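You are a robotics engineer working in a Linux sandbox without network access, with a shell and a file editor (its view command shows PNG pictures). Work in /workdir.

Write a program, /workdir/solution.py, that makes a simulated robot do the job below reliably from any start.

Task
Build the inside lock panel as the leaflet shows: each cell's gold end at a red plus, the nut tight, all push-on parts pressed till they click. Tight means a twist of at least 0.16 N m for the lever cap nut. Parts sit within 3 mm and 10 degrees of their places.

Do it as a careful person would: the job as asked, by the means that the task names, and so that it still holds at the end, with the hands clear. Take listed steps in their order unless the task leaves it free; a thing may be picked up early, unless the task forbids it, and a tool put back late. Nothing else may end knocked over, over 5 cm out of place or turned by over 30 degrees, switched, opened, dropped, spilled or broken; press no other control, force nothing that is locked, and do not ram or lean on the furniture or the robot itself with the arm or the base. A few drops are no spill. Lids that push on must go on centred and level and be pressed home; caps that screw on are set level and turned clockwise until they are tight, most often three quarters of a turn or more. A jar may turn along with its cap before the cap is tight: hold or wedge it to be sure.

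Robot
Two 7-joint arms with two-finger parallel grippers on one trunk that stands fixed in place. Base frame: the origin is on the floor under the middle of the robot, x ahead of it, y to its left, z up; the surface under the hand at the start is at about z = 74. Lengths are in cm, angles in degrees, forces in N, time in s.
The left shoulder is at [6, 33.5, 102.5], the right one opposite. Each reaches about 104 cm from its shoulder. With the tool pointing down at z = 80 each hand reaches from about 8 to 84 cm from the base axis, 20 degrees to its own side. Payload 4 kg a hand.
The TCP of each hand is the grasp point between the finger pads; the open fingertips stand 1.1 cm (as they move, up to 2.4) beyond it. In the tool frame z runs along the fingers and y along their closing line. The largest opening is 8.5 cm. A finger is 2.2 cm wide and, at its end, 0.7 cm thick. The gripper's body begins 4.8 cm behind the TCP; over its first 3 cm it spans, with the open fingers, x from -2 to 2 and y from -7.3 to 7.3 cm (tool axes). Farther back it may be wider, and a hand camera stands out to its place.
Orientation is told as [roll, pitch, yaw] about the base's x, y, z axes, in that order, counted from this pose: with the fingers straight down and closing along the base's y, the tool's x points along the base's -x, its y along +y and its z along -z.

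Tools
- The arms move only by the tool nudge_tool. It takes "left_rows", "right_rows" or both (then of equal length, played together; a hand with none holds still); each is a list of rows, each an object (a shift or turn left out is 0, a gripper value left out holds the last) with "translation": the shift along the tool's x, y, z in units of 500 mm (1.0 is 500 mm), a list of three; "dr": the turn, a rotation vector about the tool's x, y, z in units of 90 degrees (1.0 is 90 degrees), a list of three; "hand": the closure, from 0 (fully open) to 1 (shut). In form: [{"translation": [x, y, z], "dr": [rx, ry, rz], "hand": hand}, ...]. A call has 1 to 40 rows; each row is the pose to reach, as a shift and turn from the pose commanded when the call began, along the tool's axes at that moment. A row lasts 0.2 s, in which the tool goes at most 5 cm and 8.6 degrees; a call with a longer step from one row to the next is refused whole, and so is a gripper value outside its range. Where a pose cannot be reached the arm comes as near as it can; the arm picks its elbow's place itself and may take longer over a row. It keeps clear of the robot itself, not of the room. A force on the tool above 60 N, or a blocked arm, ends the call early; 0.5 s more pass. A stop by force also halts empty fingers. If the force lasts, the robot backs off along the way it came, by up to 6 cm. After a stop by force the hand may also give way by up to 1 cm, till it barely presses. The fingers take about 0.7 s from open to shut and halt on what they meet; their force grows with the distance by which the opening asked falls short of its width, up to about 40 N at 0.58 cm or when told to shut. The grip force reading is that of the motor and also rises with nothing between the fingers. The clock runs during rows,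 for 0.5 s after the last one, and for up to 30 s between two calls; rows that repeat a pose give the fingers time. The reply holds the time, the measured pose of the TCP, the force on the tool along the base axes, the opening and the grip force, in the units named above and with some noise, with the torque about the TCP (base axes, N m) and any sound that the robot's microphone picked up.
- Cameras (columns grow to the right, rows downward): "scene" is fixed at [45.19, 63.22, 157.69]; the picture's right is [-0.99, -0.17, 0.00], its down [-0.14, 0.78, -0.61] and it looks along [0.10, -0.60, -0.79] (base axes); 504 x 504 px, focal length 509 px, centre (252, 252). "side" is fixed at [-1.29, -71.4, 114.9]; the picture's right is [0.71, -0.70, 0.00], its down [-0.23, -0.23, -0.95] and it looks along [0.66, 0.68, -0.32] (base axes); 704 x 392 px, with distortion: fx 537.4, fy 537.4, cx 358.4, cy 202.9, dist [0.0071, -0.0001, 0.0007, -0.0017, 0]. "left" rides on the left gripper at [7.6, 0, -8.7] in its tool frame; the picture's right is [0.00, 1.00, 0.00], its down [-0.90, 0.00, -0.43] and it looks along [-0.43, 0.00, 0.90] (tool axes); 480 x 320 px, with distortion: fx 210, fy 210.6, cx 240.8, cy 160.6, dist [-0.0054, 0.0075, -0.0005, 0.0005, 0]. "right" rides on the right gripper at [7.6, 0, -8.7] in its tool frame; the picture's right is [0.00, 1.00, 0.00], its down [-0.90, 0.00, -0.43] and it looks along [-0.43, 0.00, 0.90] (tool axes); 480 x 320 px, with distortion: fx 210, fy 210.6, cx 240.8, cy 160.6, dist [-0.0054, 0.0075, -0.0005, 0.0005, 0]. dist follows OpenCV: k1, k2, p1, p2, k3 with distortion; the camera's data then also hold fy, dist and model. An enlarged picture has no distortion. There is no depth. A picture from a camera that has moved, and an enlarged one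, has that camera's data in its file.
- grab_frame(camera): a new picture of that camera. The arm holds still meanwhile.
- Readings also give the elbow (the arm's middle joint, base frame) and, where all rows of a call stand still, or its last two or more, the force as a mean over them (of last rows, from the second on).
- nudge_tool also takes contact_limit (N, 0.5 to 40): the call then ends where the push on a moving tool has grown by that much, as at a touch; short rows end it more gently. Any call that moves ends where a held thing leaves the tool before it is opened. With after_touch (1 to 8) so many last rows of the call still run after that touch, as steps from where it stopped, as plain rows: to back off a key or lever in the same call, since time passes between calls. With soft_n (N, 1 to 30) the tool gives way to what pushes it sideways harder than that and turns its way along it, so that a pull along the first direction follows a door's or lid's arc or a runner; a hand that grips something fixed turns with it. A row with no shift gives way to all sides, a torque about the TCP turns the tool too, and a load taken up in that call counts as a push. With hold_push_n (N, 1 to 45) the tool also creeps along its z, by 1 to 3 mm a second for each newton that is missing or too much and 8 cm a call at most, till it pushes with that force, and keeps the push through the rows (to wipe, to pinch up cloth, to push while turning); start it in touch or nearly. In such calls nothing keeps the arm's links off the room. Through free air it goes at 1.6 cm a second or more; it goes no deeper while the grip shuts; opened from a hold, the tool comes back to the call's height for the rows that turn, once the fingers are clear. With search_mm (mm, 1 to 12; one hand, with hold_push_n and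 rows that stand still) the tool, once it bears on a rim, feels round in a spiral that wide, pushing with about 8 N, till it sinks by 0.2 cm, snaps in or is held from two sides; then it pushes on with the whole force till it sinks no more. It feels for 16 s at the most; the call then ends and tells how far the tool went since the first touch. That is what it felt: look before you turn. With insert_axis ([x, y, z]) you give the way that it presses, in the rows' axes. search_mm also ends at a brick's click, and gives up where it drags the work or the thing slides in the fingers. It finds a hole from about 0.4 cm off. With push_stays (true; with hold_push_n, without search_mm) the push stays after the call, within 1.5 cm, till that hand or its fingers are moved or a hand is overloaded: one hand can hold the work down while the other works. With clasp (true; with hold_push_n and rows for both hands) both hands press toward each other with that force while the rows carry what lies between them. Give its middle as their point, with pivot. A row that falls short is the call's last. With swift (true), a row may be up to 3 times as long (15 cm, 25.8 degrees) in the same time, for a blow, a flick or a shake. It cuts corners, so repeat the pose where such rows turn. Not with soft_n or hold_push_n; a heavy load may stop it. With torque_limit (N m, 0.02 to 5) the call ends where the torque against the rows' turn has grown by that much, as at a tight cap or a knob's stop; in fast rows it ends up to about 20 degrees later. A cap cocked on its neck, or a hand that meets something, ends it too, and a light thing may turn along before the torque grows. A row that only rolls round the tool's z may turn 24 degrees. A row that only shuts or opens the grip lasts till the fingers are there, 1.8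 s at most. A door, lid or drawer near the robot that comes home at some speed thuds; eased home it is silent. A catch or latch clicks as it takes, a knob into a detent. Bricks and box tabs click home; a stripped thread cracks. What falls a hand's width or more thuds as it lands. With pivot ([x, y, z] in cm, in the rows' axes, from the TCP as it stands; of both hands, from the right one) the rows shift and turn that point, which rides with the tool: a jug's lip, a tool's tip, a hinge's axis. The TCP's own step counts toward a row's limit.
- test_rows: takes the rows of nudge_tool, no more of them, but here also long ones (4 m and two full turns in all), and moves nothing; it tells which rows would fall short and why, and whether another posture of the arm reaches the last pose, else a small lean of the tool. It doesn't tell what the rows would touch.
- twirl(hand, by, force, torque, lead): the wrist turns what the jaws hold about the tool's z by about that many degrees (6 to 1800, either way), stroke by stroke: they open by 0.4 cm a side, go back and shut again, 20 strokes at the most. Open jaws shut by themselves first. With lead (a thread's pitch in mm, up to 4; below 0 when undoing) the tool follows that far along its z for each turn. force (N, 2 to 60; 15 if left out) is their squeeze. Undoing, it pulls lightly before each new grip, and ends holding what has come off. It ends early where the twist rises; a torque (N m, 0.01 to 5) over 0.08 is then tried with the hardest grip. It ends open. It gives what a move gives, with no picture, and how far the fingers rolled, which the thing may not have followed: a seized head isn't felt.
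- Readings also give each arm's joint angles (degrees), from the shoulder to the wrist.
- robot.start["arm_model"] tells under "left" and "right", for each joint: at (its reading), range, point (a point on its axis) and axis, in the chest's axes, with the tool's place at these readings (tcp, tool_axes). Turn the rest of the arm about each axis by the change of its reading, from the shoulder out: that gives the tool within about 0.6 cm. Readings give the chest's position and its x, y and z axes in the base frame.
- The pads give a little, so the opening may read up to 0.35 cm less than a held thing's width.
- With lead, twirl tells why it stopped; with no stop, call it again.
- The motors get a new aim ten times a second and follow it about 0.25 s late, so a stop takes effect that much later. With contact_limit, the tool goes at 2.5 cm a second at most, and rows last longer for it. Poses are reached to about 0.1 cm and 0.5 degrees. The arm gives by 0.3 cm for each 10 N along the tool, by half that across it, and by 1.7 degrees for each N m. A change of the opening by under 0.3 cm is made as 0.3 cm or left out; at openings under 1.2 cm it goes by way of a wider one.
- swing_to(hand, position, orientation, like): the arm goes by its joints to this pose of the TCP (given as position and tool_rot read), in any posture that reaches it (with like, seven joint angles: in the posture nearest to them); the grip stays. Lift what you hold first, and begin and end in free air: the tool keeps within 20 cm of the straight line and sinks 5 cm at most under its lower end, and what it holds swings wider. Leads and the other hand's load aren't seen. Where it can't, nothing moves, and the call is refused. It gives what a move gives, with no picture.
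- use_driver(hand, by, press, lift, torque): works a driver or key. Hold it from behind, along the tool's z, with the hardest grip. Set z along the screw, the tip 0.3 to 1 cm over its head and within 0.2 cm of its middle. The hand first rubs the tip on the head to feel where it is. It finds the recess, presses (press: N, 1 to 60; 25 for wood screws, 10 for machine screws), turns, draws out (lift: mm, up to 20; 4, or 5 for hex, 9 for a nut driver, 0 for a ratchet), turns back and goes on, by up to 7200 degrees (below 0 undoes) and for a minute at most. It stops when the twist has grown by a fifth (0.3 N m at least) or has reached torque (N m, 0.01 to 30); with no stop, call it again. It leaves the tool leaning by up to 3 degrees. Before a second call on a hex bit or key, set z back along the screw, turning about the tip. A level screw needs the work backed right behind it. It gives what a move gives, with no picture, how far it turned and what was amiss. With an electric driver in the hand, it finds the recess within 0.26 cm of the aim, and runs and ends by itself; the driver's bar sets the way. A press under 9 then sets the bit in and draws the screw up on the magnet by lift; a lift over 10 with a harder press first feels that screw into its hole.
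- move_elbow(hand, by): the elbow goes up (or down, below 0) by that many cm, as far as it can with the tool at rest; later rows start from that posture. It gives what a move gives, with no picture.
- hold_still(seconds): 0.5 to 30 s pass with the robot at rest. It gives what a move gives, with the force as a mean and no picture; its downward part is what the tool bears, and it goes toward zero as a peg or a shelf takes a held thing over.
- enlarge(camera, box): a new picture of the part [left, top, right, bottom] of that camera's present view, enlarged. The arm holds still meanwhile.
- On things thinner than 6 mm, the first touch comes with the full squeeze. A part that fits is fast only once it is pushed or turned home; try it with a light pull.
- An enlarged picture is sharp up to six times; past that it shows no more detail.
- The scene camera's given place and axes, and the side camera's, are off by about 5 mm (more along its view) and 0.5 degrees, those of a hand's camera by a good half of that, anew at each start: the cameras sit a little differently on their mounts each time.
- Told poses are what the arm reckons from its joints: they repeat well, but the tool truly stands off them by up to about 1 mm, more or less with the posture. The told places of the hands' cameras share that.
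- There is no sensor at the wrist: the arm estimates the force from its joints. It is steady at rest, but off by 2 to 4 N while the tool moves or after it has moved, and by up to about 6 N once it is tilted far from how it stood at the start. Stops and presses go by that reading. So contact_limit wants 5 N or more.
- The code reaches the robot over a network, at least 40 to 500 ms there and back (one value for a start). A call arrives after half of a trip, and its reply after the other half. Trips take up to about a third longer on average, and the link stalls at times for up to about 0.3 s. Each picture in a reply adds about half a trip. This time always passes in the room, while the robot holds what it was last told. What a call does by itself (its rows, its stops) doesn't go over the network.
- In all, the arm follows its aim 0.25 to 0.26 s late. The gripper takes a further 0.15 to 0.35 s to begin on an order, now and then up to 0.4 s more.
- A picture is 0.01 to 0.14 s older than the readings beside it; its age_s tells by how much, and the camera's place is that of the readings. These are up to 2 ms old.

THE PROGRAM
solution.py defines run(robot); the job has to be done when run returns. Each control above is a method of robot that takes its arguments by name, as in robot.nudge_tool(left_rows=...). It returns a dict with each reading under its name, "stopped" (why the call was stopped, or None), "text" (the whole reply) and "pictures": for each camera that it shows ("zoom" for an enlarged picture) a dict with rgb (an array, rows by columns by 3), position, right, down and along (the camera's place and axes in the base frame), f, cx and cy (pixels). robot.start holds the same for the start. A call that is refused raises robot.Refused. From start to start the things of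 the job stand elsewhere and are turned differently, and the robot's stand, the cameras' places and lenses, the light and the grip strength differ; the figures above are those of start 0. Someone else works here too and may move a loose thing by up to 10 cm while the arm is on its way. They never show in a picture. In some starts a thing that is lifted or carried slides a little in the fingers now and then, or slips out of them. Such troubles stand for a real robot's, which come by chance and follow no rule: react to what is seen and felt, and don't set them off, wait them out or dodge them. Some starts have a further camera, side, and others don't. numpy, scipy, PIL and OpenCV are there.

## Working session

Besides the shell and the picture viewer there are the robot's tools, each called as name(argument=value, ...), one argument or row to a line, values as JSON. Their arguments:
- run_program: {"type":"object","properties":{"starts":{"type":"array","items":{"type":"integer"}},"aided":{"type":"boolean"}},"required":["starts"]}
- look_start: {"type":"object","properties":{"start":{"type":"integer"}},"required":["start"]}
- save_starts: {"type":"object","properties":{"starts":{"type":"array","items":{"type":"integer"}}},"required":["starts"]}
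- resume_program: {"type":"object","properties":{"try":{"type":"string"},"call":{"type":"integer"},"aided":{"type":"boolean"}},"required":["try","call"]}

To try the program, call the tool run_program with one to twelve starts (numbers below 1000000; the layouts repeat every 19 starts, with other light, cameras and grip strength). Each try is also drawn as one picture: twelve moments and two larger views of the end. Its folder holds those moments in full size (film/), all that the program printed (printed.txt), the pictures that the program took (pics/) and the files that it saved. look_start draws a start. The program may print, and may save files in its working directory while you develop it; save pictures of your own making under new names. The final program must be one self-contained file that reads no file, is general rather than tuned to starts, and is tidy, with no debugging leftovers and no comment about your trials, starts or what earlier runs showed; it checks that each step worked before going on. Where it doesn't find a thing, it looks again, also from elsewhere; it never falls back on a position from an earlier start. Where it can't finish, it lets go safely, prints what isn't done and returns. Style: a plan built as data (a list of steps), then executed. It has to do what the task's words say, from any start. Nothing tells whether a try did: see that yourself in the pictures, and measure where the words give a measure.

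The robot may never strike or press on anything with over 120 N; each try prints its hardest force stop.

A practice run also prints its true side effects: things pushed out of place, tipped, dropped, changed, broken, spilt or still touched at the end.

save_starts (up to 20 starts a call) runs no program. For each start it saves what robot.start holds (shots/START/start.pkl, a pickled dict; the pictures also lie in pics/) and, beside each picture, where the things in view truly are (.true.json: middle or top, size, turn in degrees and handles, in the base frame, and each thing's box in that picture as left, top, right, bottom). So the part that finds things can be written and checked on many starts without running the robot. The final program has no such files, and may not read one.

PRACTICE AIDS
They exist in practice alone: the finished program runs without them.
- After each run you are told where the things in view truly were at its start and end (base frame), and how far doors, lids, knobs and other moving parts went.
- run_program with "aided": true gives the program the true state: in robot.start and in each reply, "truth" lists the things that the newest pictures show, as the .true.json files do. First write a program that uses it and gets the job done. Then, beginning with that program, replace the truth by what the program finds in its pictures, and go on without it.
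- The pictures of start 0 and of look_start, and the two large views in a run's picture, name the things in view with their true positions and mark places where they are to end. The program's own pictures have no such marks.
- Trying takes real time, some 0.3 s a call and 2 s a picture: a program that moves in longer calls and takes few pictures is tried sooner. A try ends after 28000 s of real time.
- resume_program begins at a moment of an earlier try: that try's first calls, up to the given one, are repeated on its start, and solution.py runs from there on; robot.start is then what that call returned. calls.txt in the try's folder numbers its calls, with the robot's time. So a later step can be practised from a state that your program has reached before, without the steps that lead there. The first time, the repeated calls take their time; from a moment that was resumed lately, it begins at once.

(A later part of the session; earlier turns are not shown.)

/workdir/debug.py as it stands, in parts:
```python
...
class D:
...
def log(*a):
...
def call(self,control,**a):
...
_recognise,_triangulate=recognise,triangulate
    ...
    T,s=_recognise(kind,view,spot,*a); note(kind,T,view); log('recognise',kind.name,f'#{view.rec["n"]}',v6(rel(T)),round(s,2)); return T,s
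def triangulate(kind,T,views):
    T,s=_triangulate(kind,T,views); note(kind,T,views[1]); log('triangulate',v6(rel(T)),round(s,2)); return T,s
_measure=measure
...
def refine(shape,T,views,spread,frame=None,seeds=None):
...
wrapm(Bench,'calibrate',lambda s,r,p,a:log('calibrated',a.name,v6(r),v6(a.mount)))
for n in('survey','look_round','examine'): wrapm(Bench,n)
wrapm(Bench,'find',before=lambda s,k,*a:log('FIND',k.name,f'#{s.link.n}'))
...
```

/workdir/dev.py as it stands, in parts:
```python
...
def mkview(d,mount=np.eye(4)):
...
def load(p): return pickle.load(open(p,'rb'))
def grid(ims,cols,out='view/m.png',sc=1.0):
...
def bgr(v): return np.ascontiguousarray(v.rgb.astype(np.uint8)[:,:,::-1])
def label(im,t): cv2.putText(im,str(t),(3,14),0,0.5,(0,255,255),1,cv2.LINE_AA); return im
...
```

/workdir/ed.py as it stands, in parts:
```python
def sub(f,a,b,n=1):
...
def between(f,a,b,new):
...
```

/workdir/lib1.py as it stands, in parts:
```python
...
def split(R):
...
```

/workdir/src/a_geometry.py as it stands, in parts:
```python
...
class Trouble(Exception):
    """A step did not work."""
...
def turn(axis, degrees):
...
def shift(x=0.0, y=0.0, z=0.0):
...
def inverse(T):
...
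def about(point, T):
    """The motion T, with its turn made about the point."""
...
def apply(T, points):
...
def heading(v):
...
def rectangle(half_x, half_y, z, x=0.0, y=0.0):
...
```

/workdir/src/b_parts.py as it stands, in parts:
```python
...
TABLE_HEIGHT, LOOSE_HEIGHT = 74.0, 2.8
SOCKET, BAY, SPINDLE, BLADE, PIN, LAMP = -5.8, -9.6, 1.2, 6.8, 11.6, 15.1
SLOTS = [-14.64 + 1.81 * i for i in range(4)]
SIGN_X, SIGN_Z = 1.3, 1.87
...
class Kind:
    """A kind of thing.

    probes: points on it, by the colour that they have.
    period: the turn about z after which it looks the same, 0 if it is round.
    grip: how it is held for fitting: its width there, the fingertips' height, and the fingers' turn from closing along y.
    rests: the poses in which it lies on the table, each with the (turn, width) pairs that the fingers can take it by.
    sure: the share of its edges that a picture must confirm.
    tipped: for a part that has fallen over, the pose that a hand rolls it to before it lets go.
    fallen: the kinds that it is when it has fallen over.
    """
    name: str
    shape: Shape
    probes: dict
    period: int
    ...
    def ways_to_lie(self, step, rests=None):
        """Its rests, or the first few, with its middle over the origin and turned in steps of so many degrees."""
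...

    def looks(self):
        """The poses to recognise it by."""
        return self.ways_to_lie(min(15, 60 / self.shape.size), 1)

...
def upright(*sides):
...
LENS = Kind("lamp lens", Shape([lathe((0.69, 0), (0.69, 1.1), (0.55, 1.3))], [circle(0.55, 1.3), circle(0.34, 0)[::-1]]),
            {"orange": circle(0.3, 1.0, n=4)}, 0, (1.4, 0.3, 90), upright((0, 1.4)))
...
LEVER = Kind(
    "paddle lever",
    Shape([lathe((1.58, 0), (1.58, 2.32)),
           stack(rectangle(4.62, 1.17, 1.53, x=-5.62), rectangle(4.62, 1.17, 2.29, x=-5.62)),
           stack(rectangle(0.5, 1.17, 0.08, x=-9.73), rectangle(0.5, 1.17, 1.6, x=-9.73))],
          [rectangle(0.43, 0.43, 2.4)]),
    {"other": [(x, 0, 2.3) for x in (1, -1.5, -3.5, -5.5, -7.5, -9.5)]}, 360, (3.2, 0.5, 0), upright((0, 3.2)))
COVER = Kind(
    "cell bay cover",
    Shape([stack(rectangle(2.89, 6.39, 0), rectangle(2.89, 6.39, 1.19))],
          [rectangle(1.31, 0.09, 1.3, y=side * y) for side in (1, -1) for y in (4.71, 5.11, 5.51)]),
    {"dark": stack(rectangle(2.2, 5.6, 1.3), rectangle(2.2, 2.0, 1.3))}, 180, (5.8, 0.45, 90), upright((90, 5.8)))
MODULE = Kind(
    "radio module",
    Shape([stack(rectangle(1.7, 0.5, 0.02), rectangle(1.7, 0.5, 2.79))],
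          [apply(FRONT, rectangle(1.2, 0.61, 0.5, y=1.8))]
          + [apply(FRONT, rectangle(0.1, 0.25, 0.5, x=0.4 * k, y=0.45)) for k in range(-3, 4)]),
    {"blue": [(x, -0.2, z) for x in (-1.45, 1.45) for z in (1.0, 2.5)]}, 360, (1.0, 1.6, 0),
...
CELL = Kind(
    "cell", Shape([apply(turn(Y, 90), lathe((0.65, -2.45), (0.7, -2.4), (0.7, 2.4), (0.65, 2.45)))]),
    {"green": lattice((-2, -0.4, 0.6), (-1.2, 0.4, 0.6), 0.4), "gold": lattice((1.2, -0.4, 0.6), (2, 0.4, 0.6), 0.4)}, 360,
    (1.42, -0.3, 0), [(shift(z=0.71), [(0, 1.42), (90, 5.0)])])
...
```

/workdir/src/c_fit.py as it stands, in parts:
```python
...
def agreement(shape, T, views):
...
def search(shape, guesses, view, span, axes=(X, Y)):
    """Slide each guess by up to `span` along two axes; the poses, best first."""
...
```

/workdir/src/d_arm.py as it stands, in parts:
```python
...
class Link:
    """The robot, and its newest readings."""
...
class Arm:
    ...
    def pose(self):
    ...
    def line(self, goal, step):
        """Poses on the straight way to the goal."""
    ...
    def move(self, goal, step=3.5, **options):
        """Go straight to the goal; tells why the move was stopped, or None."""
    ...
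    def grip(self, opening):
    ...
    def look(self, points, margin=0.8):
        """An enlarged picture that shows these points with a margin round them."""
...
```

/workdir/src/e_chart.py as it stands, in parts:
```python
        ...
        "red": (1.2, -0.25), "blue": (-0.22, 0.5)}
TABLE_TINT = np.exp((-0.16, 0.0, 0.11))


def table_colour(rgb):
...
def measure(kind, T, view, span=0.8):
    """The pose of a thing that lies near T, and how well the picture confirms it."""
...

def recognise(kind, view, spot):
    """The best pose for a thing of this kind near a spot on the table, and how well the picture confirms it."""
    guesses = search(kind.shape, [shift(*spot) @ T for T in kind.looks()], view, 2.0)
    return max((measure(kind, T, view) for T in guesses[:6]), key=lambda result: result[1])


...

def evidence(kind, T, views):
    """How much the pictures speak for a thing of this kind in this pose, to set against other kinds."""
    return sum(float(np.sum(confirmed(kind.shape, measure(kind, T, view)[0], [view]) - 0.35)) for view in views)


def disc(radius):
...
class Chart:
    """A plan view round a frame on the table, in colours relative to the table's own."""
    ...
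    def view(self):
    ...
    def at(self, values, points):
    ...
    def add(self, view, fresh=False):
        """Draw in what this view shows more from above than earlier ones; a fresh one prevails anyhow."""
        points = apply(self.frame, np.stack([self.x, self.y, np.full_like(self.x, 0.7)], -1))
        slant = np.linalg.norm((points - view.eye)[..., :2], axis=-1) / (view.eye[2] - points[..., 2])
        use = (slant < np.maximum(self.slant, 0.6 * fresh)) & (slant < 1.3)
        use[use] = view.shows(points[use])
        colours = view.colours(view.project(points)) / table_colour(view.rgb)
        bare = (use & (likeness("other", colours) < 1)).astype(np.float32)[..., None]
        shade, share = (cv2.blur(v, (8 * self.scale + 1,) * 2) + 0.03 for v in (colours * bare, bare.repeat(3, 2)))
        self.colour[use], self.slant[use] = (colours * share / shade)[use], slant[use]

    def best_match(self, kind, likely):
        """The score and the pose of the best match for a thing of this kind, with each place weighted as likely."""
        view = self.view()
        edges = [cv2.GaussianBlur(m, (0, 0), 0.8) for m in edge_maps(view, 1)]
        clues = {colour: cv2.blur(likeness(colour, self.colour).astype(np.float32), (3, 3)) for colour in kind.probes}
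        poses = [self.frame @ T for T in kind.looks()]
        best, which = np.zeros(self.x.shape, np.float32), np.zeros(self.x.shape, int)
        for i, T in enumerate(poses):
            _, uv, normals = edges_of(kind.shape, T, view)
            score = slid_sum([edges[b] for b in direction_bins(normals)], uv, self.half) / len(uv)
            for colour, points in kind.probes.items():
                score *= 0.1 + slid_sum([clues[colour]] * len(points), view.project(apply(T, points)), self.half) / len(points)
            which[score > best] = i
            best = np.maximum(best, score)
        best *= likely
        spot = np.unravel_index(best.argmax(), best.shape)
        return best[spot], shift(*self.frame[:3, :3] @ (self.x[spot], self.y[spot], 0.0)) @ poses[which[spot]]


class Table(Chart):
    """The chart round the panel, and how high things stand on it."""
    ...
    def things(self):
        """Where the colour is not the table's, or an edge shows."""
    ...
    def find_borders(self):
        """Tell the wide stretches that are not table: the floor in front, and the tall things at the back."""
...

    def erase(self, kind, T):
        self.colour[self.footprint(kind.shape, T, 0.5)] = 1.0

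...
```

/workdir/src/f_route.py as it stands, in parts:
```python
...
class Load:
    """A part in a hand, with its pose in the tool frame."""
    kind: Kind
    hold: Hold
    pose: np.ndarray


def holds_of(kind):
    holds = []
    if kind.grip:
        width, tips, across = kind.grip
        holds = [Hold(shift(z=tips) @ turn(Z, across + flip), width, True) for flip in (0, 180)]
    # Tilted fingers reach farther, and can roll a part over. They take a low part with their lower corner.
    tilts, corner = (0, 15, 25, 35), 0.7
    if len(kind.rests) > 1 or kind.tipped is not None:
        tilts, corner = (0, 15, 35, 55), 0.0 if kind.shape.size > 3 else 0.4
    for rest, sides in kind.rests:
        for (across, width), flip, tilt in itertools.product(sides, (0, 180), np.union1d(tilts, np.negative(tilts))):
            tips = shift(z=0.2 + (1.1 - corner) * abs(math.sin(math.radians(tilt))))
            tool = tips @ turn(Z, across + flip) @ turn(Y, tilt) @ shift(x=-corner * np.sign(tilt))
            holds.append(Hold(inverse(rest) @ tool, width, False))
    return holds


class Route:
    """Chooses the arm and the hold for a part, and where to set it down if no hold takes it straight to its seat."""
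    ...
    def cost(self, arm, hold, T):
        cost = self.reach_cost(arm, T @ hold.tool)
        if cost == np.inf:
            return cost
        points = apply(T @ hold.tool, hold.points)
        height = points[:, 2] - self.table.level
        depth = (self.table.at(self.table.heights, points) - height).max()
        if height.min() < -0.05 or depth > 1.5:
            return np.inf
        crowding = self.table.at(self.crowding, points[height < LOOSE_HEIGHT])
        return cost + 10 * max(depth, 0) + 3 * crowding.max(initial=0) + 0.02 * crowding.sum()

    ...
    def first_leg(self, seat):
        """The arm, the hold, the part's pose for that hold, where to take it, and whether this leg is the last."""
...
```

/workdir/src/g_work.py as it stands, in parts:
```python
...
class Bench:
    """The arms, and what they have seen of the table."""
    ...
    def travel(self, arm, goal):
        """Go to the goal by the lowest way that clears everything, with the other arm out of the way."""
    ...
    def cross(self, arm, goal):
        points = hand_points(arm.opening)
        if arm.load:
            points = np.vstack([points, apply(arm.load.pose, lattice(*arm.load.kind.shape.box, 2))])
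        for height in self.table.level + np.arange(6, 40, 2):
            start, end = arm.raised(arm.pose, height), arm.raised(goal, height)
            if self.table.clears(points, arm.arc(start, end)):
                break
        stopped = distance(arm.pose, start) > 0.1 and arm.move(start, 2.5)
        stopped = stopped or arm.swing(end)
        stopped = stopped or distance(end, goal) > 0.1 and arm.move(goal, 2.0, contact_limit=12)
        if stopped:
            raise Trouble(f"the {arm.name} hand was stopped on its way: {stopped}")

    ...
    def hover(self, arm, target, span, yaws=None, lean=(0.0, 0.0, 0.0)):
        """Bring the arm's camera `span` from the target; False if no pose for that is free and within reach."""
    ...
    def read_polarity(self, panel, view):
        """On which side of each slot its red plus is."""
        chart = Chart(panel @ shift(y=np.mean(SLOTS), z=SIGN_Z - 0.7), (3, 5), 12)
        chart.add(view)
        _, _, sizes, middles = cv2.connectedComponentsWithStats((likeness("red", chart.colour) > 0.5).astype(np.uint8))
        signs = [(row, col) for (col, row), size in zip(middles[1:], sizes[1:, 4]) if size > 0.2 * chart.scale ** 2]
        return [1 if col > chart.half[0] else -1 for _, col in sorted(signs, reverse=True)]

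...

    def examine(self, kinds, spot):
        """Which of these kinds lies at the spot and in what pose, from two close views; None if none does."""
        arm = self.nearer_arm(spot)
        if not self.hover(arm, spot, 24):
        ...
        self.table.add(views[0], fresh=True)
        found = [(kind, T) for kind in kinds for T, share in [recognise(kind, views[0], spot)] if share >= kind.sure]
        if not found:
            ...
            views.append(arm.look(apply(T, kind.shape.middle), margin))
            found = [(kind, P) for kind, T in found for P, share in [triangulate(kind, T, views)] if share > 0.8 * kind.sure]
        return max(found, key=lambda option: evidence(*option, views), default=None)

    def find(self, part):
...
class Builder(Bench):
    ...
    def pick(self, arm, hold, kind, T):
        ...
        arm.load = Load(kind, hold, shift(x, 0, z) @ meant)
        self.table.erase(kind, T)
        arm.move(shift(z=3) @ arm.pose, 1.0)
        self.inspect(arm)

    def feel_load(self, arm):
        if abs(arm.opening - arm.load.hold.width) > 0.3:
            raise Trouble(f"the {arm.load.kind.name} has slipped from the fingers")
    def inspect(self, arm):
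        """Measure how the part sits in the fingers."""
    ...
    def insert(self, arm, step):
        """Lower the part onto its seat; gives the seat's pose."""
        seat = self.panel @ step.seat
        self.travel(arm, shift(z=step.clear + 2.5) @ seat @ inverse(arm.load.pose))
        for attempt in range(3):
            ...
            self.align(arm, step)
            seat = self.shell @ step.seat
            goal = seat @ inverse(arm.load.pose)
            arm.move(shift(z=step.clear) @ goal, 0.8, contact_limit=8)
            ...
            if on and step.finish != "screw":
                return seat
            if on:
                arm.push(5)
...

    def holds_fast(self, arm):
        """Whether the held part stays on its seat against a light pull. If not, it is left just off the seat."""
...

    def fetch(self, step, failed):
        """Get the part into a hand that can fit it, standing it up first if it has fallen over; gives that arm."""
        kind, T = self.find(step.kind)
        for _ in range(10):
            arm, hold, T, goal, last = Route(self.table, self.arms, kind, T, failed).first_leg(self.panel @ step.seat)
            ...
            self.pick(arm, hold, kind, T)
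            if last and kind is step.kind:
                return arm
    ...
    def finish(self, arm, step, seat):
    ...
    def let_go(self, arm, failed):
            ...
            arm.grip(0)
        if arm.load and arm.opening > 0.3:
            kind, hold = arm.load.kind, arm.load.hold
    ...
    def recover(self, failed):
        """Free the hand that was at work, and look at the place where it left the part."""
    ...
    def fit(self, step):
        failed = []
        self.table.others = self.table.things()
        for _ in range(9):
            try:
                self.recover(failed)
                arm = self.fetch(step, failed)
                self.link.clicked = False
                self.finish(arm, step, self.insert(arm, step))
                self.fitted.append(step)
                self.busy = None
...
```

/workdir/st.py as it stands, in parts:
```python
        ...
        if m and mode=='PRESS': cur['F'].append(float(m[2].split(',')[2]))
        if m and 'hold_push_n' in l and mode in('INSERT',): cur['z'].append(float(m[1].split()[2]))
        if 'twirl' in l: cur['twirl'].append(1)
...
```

```bash
cd /workdir; cat > hv.py <<'E'
exec(open('dev.py').read()); ims=[]
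def table_of(d):
    t=Table(d['panel'])
    for v in d['views']:
        if v['tag']=='survey' and v['n']<70:
            w=mkview(v,v['mount']); t.add(w,fresh=True)
    t.find_borders(); return t
if __name__=='__main__':
  for run in sys.argv[1:]:
    d=load(f'runs/{run}/data.pkl'); t=table_of(d)
    im=np.ascontiguousarray((np.minimum(t.colour,2)*120).astype(np.uint8)[:,:,::-1])
    for h,c in((0.1,(0,255,255)),(6,(0,128,255)),(15,(0,0,255))):
        cv2.drawContours(im,cv2.findContours((t.heights>h).astype(np.uint8),cv2.RETR_LIST,cv2.CHAIN_APPROX_NONE)[0],-1,c,1)
    ims.append(label(im,run))
  grid(ims,4,sc=0.7)
E
./py hv.py 031_start30 031_start32 031_start31
```

```text
(no output)
```

View /workdir/view/m.png

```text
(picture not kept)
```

```bash
cd /workdir; ls runs/031_start30/film | head -20; cp start0/pics/000_side.png view/side.png; ls shots | head -30 | xargs
```

```text
00_0s.png
01_59s.png
02_114s.png
03_175s.png
04_251s.png
05_348s.png
06_433s.png
07_594s.png
08_816s.png
09_1004s.png
10_1173s.png
11_1405s.png
0 1 10 11 12 13 14 15 16 17 18 2 3 4 5 6 7 8 9
```

```bash
cd /workdir; rm -rf src_bak_031; cp -r src src_bak_031; cat > /tmp/e.py <<'E'
from ed import *
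# off-centre holds
sub('b_parts.py','''each with the (turn, width) pairs that the fingers can take it by.''','''each with the places that the fingers can take it by:
        their turn, its width there, and optionally a shift to the side of their closing line.''')
sub('b_parts.py','''360, (3.2, 0.5, 0), upright((0, 3.2)))''','''360, (3.2, 0.5, 0),
    upright((0, 3.2), (0, 2.35, -4.5)))''')
sub('b_parts.py','''180, (5.8, 0.45, 90), upright((90, 5.8)))''','''180, (5.8, 0.45, 90),
    upright((90, 5.8), (90, 5.8, 4.0)))''')
sub('b_parts.py','''    def looks(self):
        """The poses to recognise it by."""
        return self.ways_to_lie(min(15, 60 / self.shape.size), 1)''','''    def looks(self, rests=1):
        """The poses to recognise it by."""
        return self.ways_to_lie(min(15, 60 / self.shape.size), rests)''')
sub('f_route.py','''        for (across, width), flip, tilt in itertools.product(sides, (0, 180), np.union1d(tilts, np.negative(tilts))):
            tips = shift(z=0.2 + (1.1 - corner) * abs(math.sin(math.radians(tilt))))
            tool = tips @ turn(Z, across + flip) @ turn(Y, tilt) @ shift(x=-corner * np.sign(tilt))
''','''        for (across, width, *aside), flip, tilt in itertools.product(sides, (0, 180), np.union1d(tilts, np.negative(tilts))):
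            tips = turn(Z, across) @ shift(*aside, z=0.2 + (1.1 - corner) * abs(math.sin(math.radians(tilt))))
            tool = tips @ turn(Z, flip) @ turn(Y, tilt) @ shift(x=-corner * np.sign(tilt))
''')
sub('f_route.py','''        depth = (self.table.at(self.table.heights, points) - height).max()
        if height.min() < -0.05 or depth > 1.5:
            return np.inf
        crowding = self.table.at(self.crowding, points[height < LOOSE_HEIGHT])
        return cost + 10 * max(depth, 0) + 3''','''        depth = np.maximum(self.table.at(self.table.heights, points) - height, 0)
        if self.table.on_panel(self.kind, T):
            return cost + 0.03 * depth.sum()
        if height.min() < -0.05 or depth.max() > 1.5:
            return np.inf
        crowding = self.table.at(self.crowding, points[height < LOOSE_HEIGHT])
        return cost + 10 * depth.max() + 3''')
sub('f_route.py','''    """A part in a hand, with its pose in the tool frame."""
    kind: Kind
    hold: Hold
    pose: np.ndarray
''','''    """A part in a hand, with its pose in the tool frame, and whether it is held fast by its seat too."""
    kind: Kind
    hold: Hold
    pose: np.ndarray
    fast: bool = False
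''')
between('e_chart.py','def recognise(','def evidence(','''def recognise(kind, view, spot, on_panel):
    """The best pose for a thing of this kind near a spot, and how well the picture confirms it."""
    if on_panel:
        ray = (view.eye - spot) / (view.eye - spot)[2]
        guesses = [shift(*spot + rise * ray) @ T for rise in np.arange(-2.8, 4.3, 0.7) for T in kind.looks(None)]
    else:
        guesses = [shift(*spot) @ T for T in kind.looks()]
    guesses = search(kind.shape, guesses, view, 2.0)[:15 if on_panel else 6]
    return max((measure(kind, T, view) for T in guesses), key=lambda result: result[1])


def triangulate(kind, T, views, on_panel):
    """From two views, the pose of a thing that may lie on or against another, and how well they confirm it."""
    middle = apply(T, kind.shape.middle)
    fits = [[measure(kind, about(middle, turn(Z, yaw)) @ T, view) for view in views] for yaw in (0, 180)]
    seeds, _ = zip(*max(fits, key=lambda fit: sum(share for _, share in fit)))
    spin = 4 if kind.period else 0
    level = refine(kind.shape, seeds[0], views, (0.3, 0.3, 0, 0, 0, spin), seeds=seeds)
    frame = shift(*middle) @ turn(Z, heading(seeds[0][:3, 0]))
    tilts = (8, 8) if on_panel else (0, 8 * (kind is CELL))
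    free = refine(kind.shape, seeds[0], views, (0.5, 0.5, 0.6, *tilts, spin), frame, seeds)
    rise = apply(free, kind.shape.middle)[2] - middle[2]
    gain = agreement(kind.shape, free, views) - agreement(kind.shape, level, views)
    least_rise, least_gain = (0.17, 0.0) if kind is CELL else (0.35, 0.25)
    T = free if on_panel or (rise > least_rise and gain > least_gain) else level
    return T, min(measure(kind, T, view)[1] for view in views)


''')
sub('e_chart.py','''    def best_match(self''','''    def newcomer(self, earlier, size):
        """The middle of a thing of this size that an earlier chart doesn't show, or None."""
        old, new = (np.log(cv2.blur(chart.colour, (3, 3)) + 0.15) for chart in (earlier, self))
        changed = np.maximum(new - cv2.dilate(old, disc(1)), cv2.erode(old, disc(1)) - new).max(2) > 0.15
        changed &= (self.slant < np.inf) & (earlier.slant < np.inf)
        area = cv2.filter2D(changed.astype(np.float32), -1, disc(0.6 * size * self.scale).astype(np.float32))
        if area.max() < 0.4 * self.scale ** 2:
            return None
        spot = np.unravel_index(area.argmax(), area.shape)
        changed &= np.hypot(self.x - self.x[spot], self.y - self.y[spot]) < 0.7 * size
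        return apply(self.frame, ((np.ptp(self.x[changed]) / 2 + self.x[changed].min()),
                                  (np.ptp(self.y[changed]) / 2 + self.y[changed].min()), CHART_HEIGHT))

    def best_match(self''')
sub('e_chart.py','np.full_like(self.x, 0.7)','np.full_like(self.x, CHART_HEIGHT)')
sub('e_chart.py','''TABLE_TINT = np.exp((-0.16, 0.0, 0.11))
''','''TABLE_TINT = np.exp((-0.16, 0.0, 0.11))
CHART_HEIGHT = 0.7
''')
sub('e_chart.py','''    def erase(self''','''    def on_panel(self, kind, T):
        return bool(self.at(self.fixed, apply(T, kind.shape.middle)))

    def erase(self''')
sub('g_work.py','z=SIGN_Z - 0.7','z=SIGN_Z - CHART_HEIGHT')
sub('g_work.py','def examine(self, kinds, spot):','def examine(self, kinds, spot, on_panel=False):')
sub('g_work.py','recognise(kind, views[0], spot)]','recognise(kind, views[0], spot, on_panel)]')
sub('g_work.py','''            found = [(kind, P) for kind, T in found for P, share in [triangulate(kind, T, views)] if share > 0.8 * kind.sure]
        return max(found, key=lambda option: evidence(*option, views), default=None)
''','''            found = [(kind, *triangulate(kind, T, views, on_panel)) for kind, T in found]
            found = [(kind, T) for kind, T, share in found if share > 0.8 * kind.sure]
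        return max(found, key=lambda option: evidence(*option, views) + 5 * (option[0] is kinds[0]), default=None)

    def overview(self, arm):
        """A chart of the top of the panel, which this arm always takes from the same place."""
        chart = Chart(self.panel @ shift(z=3.5 - CHART_HEIGHT), (6, 19), 8)
        if self.hover(arm, apply(self.panel, 3.5 * Z), 30, (180, 165, 195, 0)):
            chart.add(arm.look(apply(self.panel, rectangle(6, 19, 3.5))))
        return chart

    def find_on_panel(self, part, arm, earlier):
        """How and where a part lies that has come onto the panel since the earlier overview; None if it hasn't."""
        spot = self.overview(arm).newcomer(earlier, part.shape.size)
        return None if spot is None else self.examine([part] + part.fallen, spot, on_panel=True)
''')
sub('g_work.py','''        self.table.erase(kind, T)
        arm.move(shift(z=3) @ arm.pose, 1.0)
        self.inspect(arm)
''','''        self.table.erase(kind, T)
        arm.load.fast = self.table.on_panel(kind, T) and self.holds_fast(arm)
        if not arm.load.fast:
            arm.move(shift(z=3) @ arm.pose, 1.0)
            self.inspect(arm)
''')
sub('g_work.py','''    def fetch(self, step, failed):
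        """Get the part into a hand that can fit it, standing it up first if it has fallen over; gives that arm."""
        kind, T = self.find(step.kind)
''','''    def fetch(self, step, kind, T, failed):
        """Get the part into a hand that can fit it, standing it up first if it has fallen over; gives that arm."""
''')
sub('g_work.py','if last and kind is step.kind:','if arm.load.fast or (last and kind is step.kind):')
sub('g_work.py','''        if arm.load and arm.opening > 0.3:''','''        if arm.load and arm.opening > 0.3 and not arm.load.fast:''')
sub('g_work.py','''        self.table.others = self.table.things()
''','''        self.table.others = self.table.things()
        witness = self.aim[0]
        before = self.overview(witness)
''')
sub('g_work.py','''                arm = self.fetch(step, failed)
                self.link.clicked = False
                self.finish(arm, step, self.insert(arm, step))
''','''                dropped = self.find_on_panel(step.kind, witness, before) if failed else None
                arm = self.fetch(step, *(dropped or self.find(step.kind)), failed)
                if not arm.load.fast:
                    self.link.clicked = False
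                    self.insert(arm, step)
                self.finish(arm, step, self.shell @ step.seat)
''')
sub('g_work.py','''"""Lower the part onto its seat; gives the seat's pose."""
        seat = self.panel @ step.seat
        self.travel(arm, shift(z=step.clear + 2.5) @ seat @ inverse(arm.load.pose))''','''"""Lower the part onto its seat."""
        self.travel(arm, shift(z=step.clear + 2.5) @ self.panel @ step.seat @ inverse(arm.load.pose))''')
sub('g_work.py','''            seat = self.shell @ step.seat
            goal = seat @ inverse(arm.load.pose)''','''            goal = self.shell @ step.seat @ inverse(arm.load.pose)''')
sub('g_work.py','return seat\n','return\n',0)
sub('debug.py','''def triangulate(kind,T,views):
    T,s=_triangulate(kind,T,views)''','''def triangulate(kind,T,views,*a):
    T,s=_triangulate(kind,T,views,*a)''')
sub('debug.py',"for n in('survey','look_round','examine')","""_newcomer=Chart.newcomer
def newcomer(self,*a):
    r=_newcomer(self,*a); log('newcomer',f'#{D.link.n}',None if r is None else r-D.b.panel[:3,3]); return r
Chart.newcomer=newcomer
for n in('survey','look_round','examine','overview')""")
E
./py /tmp/e.py; cat > exp2.py <<'E'

# fault injection: let each part go once above the panel
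import zlib
_insert=Builder.insert; DROPPED=set()
def insert(self,arm,step):
    if id(step) not in DROPPED and not (step.kind is CELL and len(DROPPED) in(2,3)):
        rng=np.random.default_rng(zlib.crc32(repr((len(DROPPED),np.round(self.panel[:3,3],3).tolist())).encode())); DROPPED.add(id(step))
        off=np.zeros(3) if rng.random()<0.45 else np.array([rng.uniform(-3,1),rng.uniform(-4,4),0]); h=step.clear+2.5+rng.uniform(0,2.5)
        T=shift(*off+h*Z)@self.panel@step.seat; T[2,3]=max(T[2,3],self.table.level+self.table.at(self.table.heights,T[:3,3])+1.6) if off.any() else T[2,3]
        self.travel(arm,T@inverse(arm.load.pose)); log('INJECT DROP',step.kind.name,off,round(h,1)); arm.grip(arm.opening+1.5); arm.grip(0)
        arm.move(shift(z=4)@arm.pose); r=self.link.call('enlarge',camera=arm.name,box=[0,0,480,320])
        ts=[t for t in r.get('truth',[]) if t['name'].endswith(step.kind.name)]
        for t in sorted(ts,key=lambda t:-t['centre'][2])[:1]: log('TRUTH',np.array(t['centre'])-self.panel[:3,3],'tilt',t['tilt'],'seat',step.seat[:3,3])
        raise Trouble('injected drop')
    DROPPED.add(id(step))
    return _insert(self,arm,step)
Builder.insert=insert
_fit=Builder.fit; _find=Bench.find
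class Skip(Exception): pass
def find(self,part):
    try: return _find(self,part)
    except Trouble:
        D.miss=getattr(D,'miss',0)+1
        if D.miss>=2: raise Skip()
        raise
Bench.find=find
def fit(self,step):
    D.miss=0
    try: _fit(self,step)
    except (Skip,Trouble): D.depth=0; log('GAVE UP',step.kind.name); self.recover([])
Builder.fit=fit
_print=print
def print(*a,**k):
    if 'file' in k: _print(*a,**k)
    else: log('PRINT',*a)
E
cat debug.py exp2.py > tmp_dbg.py; sh mk.sh tmp_dbg.py; ./py -c "import solution"; cat > rt1.py <<'E'
exec(open('hv.py').read().split("if __name__")[0]); np.set_printoptions(precision=2,suppress=True,linewidth=200)
d=load('runs/031_start30/data.pkl'); t=table_of(d)
class R: start=load('shots/11/start.pkl')
link=Link(R); arms=[Arm(link,'right'),Arm(link,'left')]
for kind,T,seat in((COVER,shift(10.74,-17.05)@turn(Z,173.2),shift(0,BAY,3.2)),(MODULE,shift(-.1,SOCKET,2.0),shift(0,SOCKET,1.33)),(LENS.fallen[0],shift(4.8,3,.7)@LENS.fallen[0].rests[0][0],shift(0,LAMP,3.5)),(LENS.fallen[0],shift(-7.4,4.6,0)@turn(Z,90)@LENS.fallen[0].rests[0][0],shift(0,LAMP,3.5)),(CELL,shift(.3,SLOTS[1],3.5)@turn(Z,40),shift(0,SLOTS[1],2.58)),(LEVER,shift(10.7,-8)@turn(Z,90),shift(0,SPINDLE,4.3))):
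    t0=time.process_time(); r=Route(t,arms,kind,d['panel']@T,[]); a,h,P,g,last=r.first_leg(d['panel']@seat); W=inverse(d['panel'])@P@h.tool
    print(kind.name,a.name,round(h.width,2),h.fits,W[:3,3],'z',W[:3,2],'y',W[:3,1],round(r.cost(a,h,P),1),last,round(time.process_time()-t0,1))
E
./py rt1.py
```

```text
cell bay cover right 5.8 False [ 10.27 -21.02   2.12] z [-0. -0. -1.] y [ 0.99 -0.12  0.  ] 2.3 False 1.8
radio module right 1.0 True [-0.1 -5.8  6. ] z [-0.  0. -1.] y [-0. -1.  0.] 3.6 True 0.1
lamp lens on its side right 1.38 False [4.56 3.   3.51] z [ 0.26 -0.   -0.97] y [-0. -1.  0.] 3.5 False 2.2
lamp lens on its side left 1.3 False [-7.4   4.6   2.61] z [-0.  0. -1.] y [-0. -1.  0.] 0.1 False 2.2
cell right 1.42 True [  0.3  -12.83   5.61] z [-0. -0. -1.] y [ 0.64 -0.77  0.  ] 5.6 True 0.1
paddle lever right 3.2 True [10.7  -8.    2.82] z [-0. -0. -1.] y [ 1. -0.  0.] 10.3 True 0.1
```

run_program(
  starts=[40,45,50,55],
  aided=true,
)

```text
start 40: the program ran to its end; ended at 620 s after 337 calls; force stops 0; side effects: aa cell is still touched; picture: runs/032_start40/film.png
truly, at the start (base frame, cm): large trim ring middle [50.5, 31.1, 74.4], turned -106.0 degrees; medium trim ring middle [64.8, 17.6, 74.4], turned -98.0 degrees; small trim ring middle [58.4, 26.8, 74.4], turned 14.0 degrees; paddle lever middle [45.6, 19.1, 75.2], turned 0.0 degrees; battery cell middle [41.5, -23.0, 74.7], turned -154.0 degrees; battery cell middle [41.0, -30.8, 74.7], turned 164.0 degrees; battery cell middle [45.6, -48.8, 75.3], turned 90.0 degrees; battery cell middle [40.4, -55.4, 74.7], turned 53.0 degrees; lever cap nut middle [72.4, 6.1, 74.7], turned -136.0 degrees; turn piece middle [48.6, -24.1, 75.0], turned 19.0 degrees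; privacy button middle [70.7, -12.2, 74.8], turned -51.0 degrees; lamp lens middle [46.5, -5.8, 74.6], turned 43.0 degrees; radio module middle [45.6, 6.4, 74.5], turned -128.0 degrees; cell bay cover middle [54.0, -59.0, 74.6], turned -160.0 degrees; cell rest middle [47.5, -42.0, 74.5], turned -90.0 degrees; inside panel shell middle [59.0, -10.0, 78.1], turned -90.0 degrees
truly, at the end (base frame, cm): large trim ring middle [50.5, 31.1, 74.4], turned -106.0 degrees; medium trim ring middle [64.8, 17.6, 74.4], turned -98.0 degrees; small trim ring middle [58.4, 26.8, 74.4], turned 14.0 degrees; paddle lever middle [45.6, 19.1, 75.2], turned 0.0 degrees; battery cell middle [41.5, -23.0, 77.7], turned -154.0 degrees; battery cell middle [41.0, -30.8, 74.7], turned 164.0 degrees; battery cell middle [59.1, -24.5, 77.4], turned 87.0 degrees; battery cell middle [40.4, -55.4, 74.7], turned 53.0 degrees; lever cap nut middle [72.4, 6.1, 74.7], turned -136.0 degrees; turn piece middle [48.6, -24.1, 75.0], turned 19.0 degrees; privacy button middle [70.7, -12.2, 74.8], turned -51.0 degrees; lamp lens middle [46.5, -5.8, 74.6], turned 43.0 degrees; radio module middle [60.8, -15.7, 77.4], turned 0.0 degrees; cell bay cover middle [54.0, -59.0, 74.6], turned -160.0 degrees; cell rest middle [47.5, -42.0, 74.5], turned -90.0 degrees; inside panel shell middle [59.0, -10.0, 78.1], turned -90.0 degrees

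start 45: the program ran to its end; ended at 330 s after 156 calls; force stops 0; side effects: radio module is still touched; picture: runs/032_start45/film.png
truly, at the start (base frame, cm): large trim ring middle [38.8, 43.7, 74.4], turned -112.0 degrees; medium trim ring middle [50.9, 31.3, 74.4], turned 170.0 degrees; small trim ring middle [69.2, 17.9, 74.4], turned -61.0 degrees; paddle lever middle [57.2, 43.6, 75.2], turned 118.0 degrees; battery cell middle [39.2, -14.4, 74.7], turned -129.0 degrees; battery cell middle [36.5, -30.5, 75.0], turned 109.0 degrees; battery cell middle [34.6, -39.8, 74.7], turned -152.0 degrees; battery cell middle [42.8, -43.3, 75.1], turned 166.0 degrees; lever cap nut middle [56.2, 24.2, 74.7], turned -16.0 degrees; turn piece middle [66.6, 34.7, 75.0], turned -81.0 degrees; privacy button middle [38.3, 4.9, 74.8], turned -134.0 degrees; lamp lens middle [43.7, 3.4, 74.6], turned 170.0 degrees; radio module middle [69.6, -4.6, 74.5], turned 175.0 degrees; cell bay cover middle [66.7, -27.3, 74.6], turned -147.0 degrees; inside panel shell middle [54.0, 0.0, 78.1], turned -90.0 degrees; cell rest middle [42.5, -32.8, 74.5], turned -89.0 degrees
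truly, at the end (base frame, cm): large trim ring middle [38.8, 43.7, 74.4], turned -112.0 degrees; medium trim ring middle [50.9, 31.3, 74.4], turned 170.0 degrees; small trim ring middle [69.2, 17.9, 74.4], turned -61.0 degrees; paddle lever middle [57.2, 43.6, 75.2], turned 118.0 degrees; battery cell middle [39.2, -14.4, 74.7], turned -129.0 degrees; battery cell middle [36.5, -30.5, 75.0], turned 109.0 degrees; battery cell middle [34.6, -39.8, 74.7], turned -152.0 degrees; battery cell middle [42.8, -43.3, 75.1], turned 166.0 degrees; lever cap nut middle [56.2, 24.2, 74.7], turned -16.0 degrees; turn piece middle [66.6, 34.7, 75.0], turned -81.0 degrees; privacy button middle [38.3, 4.9, 74.8], turned -134.0 degrees; lamp lens middle [43.7, 3.4, 74.6], turned 170.0 degrees; radio module middle [54.0, -5.9, 81.1], turned -89.0 degrees; cell bay cover middle [66.7, -27.3, 74.6], turned -147.0 degrees; inside panel shell middle [54.0, 0.0, 78.1], turned -90.0 degrees; cell rest middle [42.5, -32.8, 74.5], turned -89.0 degrees

start 50: the program ran to its end; ended at 998 s after 426 calls; force stops 0; side effects: aa cell is still touched; picture: runs/032_start50/film.png
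truly, at the start (base frame, cm): large trim ring middle [43.9, 32.6, 74.4], turned -78.0 degrees; medium trim ring middle [42.7, 39.8, 74.4], turned 114.0 degrees; small trim ring middle [42.2, 21.4, 74.4], turned -121.0 degrees; paddle lever middle [72.0, 28.0, 75.2], turned 165.0 degrees; battery cell middle [46.8, -19.6, 74.7], turned 43.0 degrees; battery cell middle [55.9, -24.9, 74.7], turned 85.0 degrees; battery cell middle [51.4, -39.5, 75.3], turned -99.0 degrees; battery cell middle [42.6, -36.9, 74.7], turned -153.0 degrees; lever cap nut middle [53.2, 31.4, 74.7], turned 121.0 degrees; turn piece middle [70.8, 3.9, 75.0], turned 164.0 degrees; privacy button middle [67.5, -2.5, 74.8], turned -105.0 degrees; lamp lens middle [38.5, 3.7, 74.6], turned 164.0 degrees; radio module middle [71.7, -12.6, 74.5], turned 109.0 degrees; cell bay cover middle [71.0, -28.4, 74.6], turned -61.0 degrees; inside panel shell middle [59.0, -5.0, 78.1], turned -90.0 degrees; cell rest middle [51.8, -37.2, 74.5], turned -99.0 degrees
truly, at the end (base frame, cm): large trim ring middle [43.9, 32.6, 74.4], turned -78.0 degrees; medium trim ring middle [42.7, 39.8, 74.4], turned 114.0 degrees; small trim ring middle [42.2, 21.4, 74.4], turned -121.0 degrees; paddle lever middle [72.0, 28.0, 75.2], turned 165.0 degrees; battery cell middle [46.8, -19.6, 74.7], turned 43.0 degrees; battery cell middle [58.9, -19.6, 77.3], turned 103.0 degrees; battery cell middle [45.3, -8.9, 77.7], turned 150.0 degrees; battery cell middle [42.6, -36.9, 74.7], turned -153.0 degrees; lever cap nut middle [53.2, 31.4, 74.7], turned 121.0 degrees; turn piece middle [70.8, 3.9, 75.0], turned 164.0 degrees; privacy button middle [67.5, -2.5, 74.8], turned -105.0 degrees; lamp lens middle [38.5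, 3.7, 74.6], turned 164.0 degrees; radio module middle [58.9, -10.8, 77.4], turned -91.0 degrees; cell bay cover middle [71.0, -28.4, 74.6], turned -61.0 degrees; inside panel shell middle [58.9, -5.1, 78.1], turned -90.0 degrees; cell rest middle [51.8, -37.2, 74.5], turned -99.0 degrees

start 55: the program ran to its end; ended at 1143 s after 503 calls; force stops 0; side effects: aa cell is still touched; picture: runs/032_start55/film.png
truly, at the start (base frame, cm): large trim ring middle [44.5, 24.9, 74.4], turned -76.0 degrees; medium trim ring middle [37.5, 30.9, 74.4], turned -154.0 degrees; small trim ring middle [39.0, 37.5, 74.4], turned -177.0 degrees; paddle lever middle [58.7, 37.5, 75.2], turned -113.0 degrees; battery cell middle [38.9, -1.7, 74.7], turned 70.0 degrees; battery cell middle [35.9, -20.5, 74.7], turned 15.0 degrees; battery cell middle [49.3, -23.6, 75.1], turned -128.0 degrees; battery cell middle [34.2, -33.2, 74.7], turned 30.0 degrees; lever cap nut middle [64.7, 26.5, 74.7], turned 100.0 degrees; turn piece middle [35.9, 14.4, 75.0], turned -123.0 degrees; privacy button middle [46.4, 10.1, 74.8], turned 8.0 degrees; lamp lens middle [67.4, -8.0, 74.6], turned -177.0 degrees; radio module middle [66.7, 16.9, 74.5], turned -98.0 degrees; cell bay cover middle [58.6, -28.8, 74.6], turned -112.0 degrees; cell rest middle [44.3, -24.4, 74.5], turned -99.0 degrees; inside panel shell middle [54.0, 10.0, 78.1], turned -90.0 degrees
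truly, at the end (base frame, cm): large trim ring middle [44.5, 24.9, 74.4], turned -76.0 degrees; medium trim ring middle [37.5, 30.9, 74.4], turned -154.0 degrees; small trim ring middle [39.0, 37.5, 74.4], turned -177.0 degrees; paddle lever middle [58.7, 37.5, 75.2], turned -113.0 degrees; battery cell middle [38.9, -1.7, 74.7], turned 70.0 degrees; battery cell middle [38.9, 6.4, 77.7], turned 150.0 degrees; battery cell middle [49.3, -23.6, 75.1], turned -128.0 degrees; battery cell middle [52.4, -8.6, 75.5], turned 90.0 degrees; lever cap nut middle [64.7, 26.5, 74.7], turned 100.0 degrees; turn piece middle [35.9, 14.4, 75.0], turned -123.0 degrees; privacy button middle [46.4, 10.1, 74.8], turned 8.0 degrees; lamp lens middle [67.4, -8.0, 74.6], turned -177.0 degrees; radio module middle [53.9, 5.0, 76.6], turned 90.0 degrees; cell bay cover middle [58.6, -28.8, 74.6], turned -112.0 degrees; inside panel shell middle [53.9, 9.9, 78.1], turned -90.0 degrees; cell rest middle [44.3, -24.4, 74.5], turned -99.0 degrees
```

```bash
cd /workdir; cat > inj.py <<'E'
import re,sys,glob
for f in sorted(glob.glob(f'runs/{sys.argv[1]}_*/log.txt')):
    print('==',f[5:-8]); cur=None
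    for l in open(f):
        l=re.sub(r' +',' ',l.strip()).replace('[ ','[').replace(' ]',']'); t,_,r=l.partition(' ')
        if r.startswith('INJECT'): cur=[r[12:].split(' [')[0].split()[-1]+('@' if '[0. 0. 0.]' in r else ''),t]
        elif cur is None:
            if r.startswith(('GAVE','Traceback')): print('   ',l)
        elif r.startswith('TRUTH'): m=re.match(r'TRUTH \[(.*?)\] tilt (\S+)',r); cur.append('('+' '.join(f'{float(x):.1f}' for x in m[1].split())+f') t{float(m[2]):.0f}')
        elif r.startswith('newcomer'): cur.append('N-' if 'None' in r else 'N+')
        elif r.startswith('PRINT') and 'injected' not in r: cur.append('!'+re.sub(r'.*(was not found|not where|get round|close on|shifted|slipped|stopped|go home|onto its|no hand|tight|no room|no way).*',r'\1',r).split()[-1])
        elif r.startswith('picked'): cur.append('p')
        elif r.startswith(('DONE','GAVE')): print(' ',*cur,r[:4]); cur=None
E
./py inj.py 032
```

```text
== 032_start40
  module 236.4 (1.9 -5.8 3.4) t88 N+ !found N+ GAVE
== 032_start45
== 032_start50
  module@ 291.6 (0.2 -5.7 3.4) t2 N+ !found N+ !round N+ !round N+ !round N+ !round N+ !where N+ !where N+ !round GAVE
== 032_start55
  module@ 210.7 (0.1 -5.1 2.7) t97 N+ !where N+ !round N+ !round N+ !round N+ !round N+ !where N+ !found N+ GAVE
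```

```bash
cd /workdir; tail -5 runs/032_start45/log.txt | cut -c1-200; F='s/ +/ /g; s/nudge //; s/contact_limit/cl/; s/hold_push_n/hp/; s/ cpu.*//; s/radio //'; for s in 40 50 55; do echo == $s; awk '/INJECT/,/GAVE/' runs/032_start$s/log.txt | grep -E "newcomer|recog|triang|route|confirm #|'contact_limit': 7" | head -11 | sed -E "$F" | cut -c1-130; done
```

```text
  329.6   PRINT eturn _insert(self,arm,step)
  [Previous line repeated 988 more times]
RecursionError: maximum recursion depth exceeded

  329.6   cpu 25.037315162
== 40
 260.4 newcomer #133 [ 1.69 -5.81 3.5 ]
 271.8 recognise module #136 [ 1.7 -7.18 3.3 -89.97 4.17 -4.18] 0.46
 271.8 recognise module on a long edge #136 [ 1.2 -3.61 4.18 -0. 0.07 179.78] 0.55
 271.8 recognise module on a short edge #136 [ 0.78 -4.96 3.8 124.15 -6.51 124.16] 0.0
 277.4 triangulate [ 1.22 -3.55 5.46 1.49 4.62 179.77] 0.0
 280.8 recognise module #140 [ 12.83 -1.97 0.5 -66.89 -72.92 72.97] 0.0
 293.6 recognise module #145 [-13.24 4.22 0.5 -69.65 68.74 -68.79] 0.0
 305.7 recognise module #150 [ 5.82 -12.3 0.51 -69.33 -69.24 69.28] 0.0
 312.6 recognise module #154 [ 22.94 -20.42 0.52 -89.4 12.54 -12.56] 0.0
 312.6 recognise module on a long edge #154 [ 22.39 -19.55 -0. -0.01 0.06 167.78] 0.0
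 312.6 recognise module on a short edge #154 [ 20.4 -18.83 1.71 -12.97 -89.33 -12.9 ] 0.0
== 50
 318.5 newcomer #136 [-0.24 -5.75 3.5 ]
 331.2 recognise module #139 [ 0.26 -5.26 4.2 -0.05 -0. -0.22] 0.78
 331.2 recognise module on a long edge #139 [ 0.23 -4.98 5.58 -0. 0.07 179.96] 0.78
 331.2 recognise module on a short edge #139 [ 1.98 -5.21 5.2 0.45 -90. 0.52] 0.67
 336.7 triangulate [ 0.32 -4.92 6.08 -0.35 4.5 -1.09] 0.0
 336.7 triangulate [ 0.14 -4.91 6.12 -2.26 -1.34 -179.87] 0.0
 336.7 triangulate [ 2.03 -5.55 3.3 2.69 -90.72 -3.4 ] 0.0
 340.4 recognise module #143 [ 9.81 -19.39 0.52 -80.56 47.7 -47.75] 0.0
 352.3 recognise module #148 [ 10.42 9.16 0.49 -61.55 80.16 -80.23] 0.0
 358.1 recognise module #152 [ 7.95 3.35 0.5 -15.96 -119.09 119.18] 0.0
 363.4 recognise module #156 [ 14.08 8.04 0.49 -76.1 -57.44 57.48] 0.0
== 55
 245.7 newcomer #113 [-0. -5.69 3.5 ]
 258.4 recognise module #116 [ -0.02 -6.34 2.6 -90.03 0.35 -0.35] 0.85
 258.4 recognise module on a long edge #116 [ 0.05 -3.9 5.58 -0. 0.05 179.34] 0.0
 258.4 recognise module on a short edge #116 [ 2.63 -3.8 8.7 -1.49 -89.99 -1.43] 0.35
 264.6 triangulate [ -0.02 -6.38 2.67 -95.66 -0.27 -0.29] 0.85
 264.6 route left w 3.4 fits False tilt 41 cost 10.71 to [ 19.23 22.64 -0.01 -0.01 -0.04 -149.95] last False
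 286.2 confirm #122 [0.05 0. 0. ] 0.66
 291.8 #126 l {'cl': 7} tip [ 0.05 -3.43 3.36] F [0.3, -0.1, -0.6] w 4.49 ['stopped in row 7 (left hand)']
 291.8 confirm #127 [ 0.06 -0.18 0. ] 0.0
 323.3 newcomer #136 [ 0.06 -5.63 3.5 ]
 336.0 recognise module #139 [ -0.01 -6.28 2.6 -90.03 0.67 -0.67] 0.79
```

```bash
cd /workdir; grep -n "_insert" solution.py; cat > pv.py <<'E'
# pv.py run t0 t1 : examine pictures
exec(open('dev.py').read()); ims=[]
for arg in sys.argv[1:]:
    run,sel=arg.split(':'); d=load(f'runs/{run}/data.pkl')
    for v in d['views']:
        if str(v['n']) in sel.split(','): ims.append(label(bgr(mkview(v)),f"{run[9:]} {v['n']} {v['tag']}"))
grid(ims,4,sc=0.7)
E
./py pv.py 032_start40:133,136,138 032_start50:136,139,141 032_start55:116,118
```

```text
1588:_insert=Builder.insert
1601:    return _insert(self,arm,step)
1606:_insert=Builder.insert; DROPPED=set()
1618:    return _insert(self,arm,step)
```

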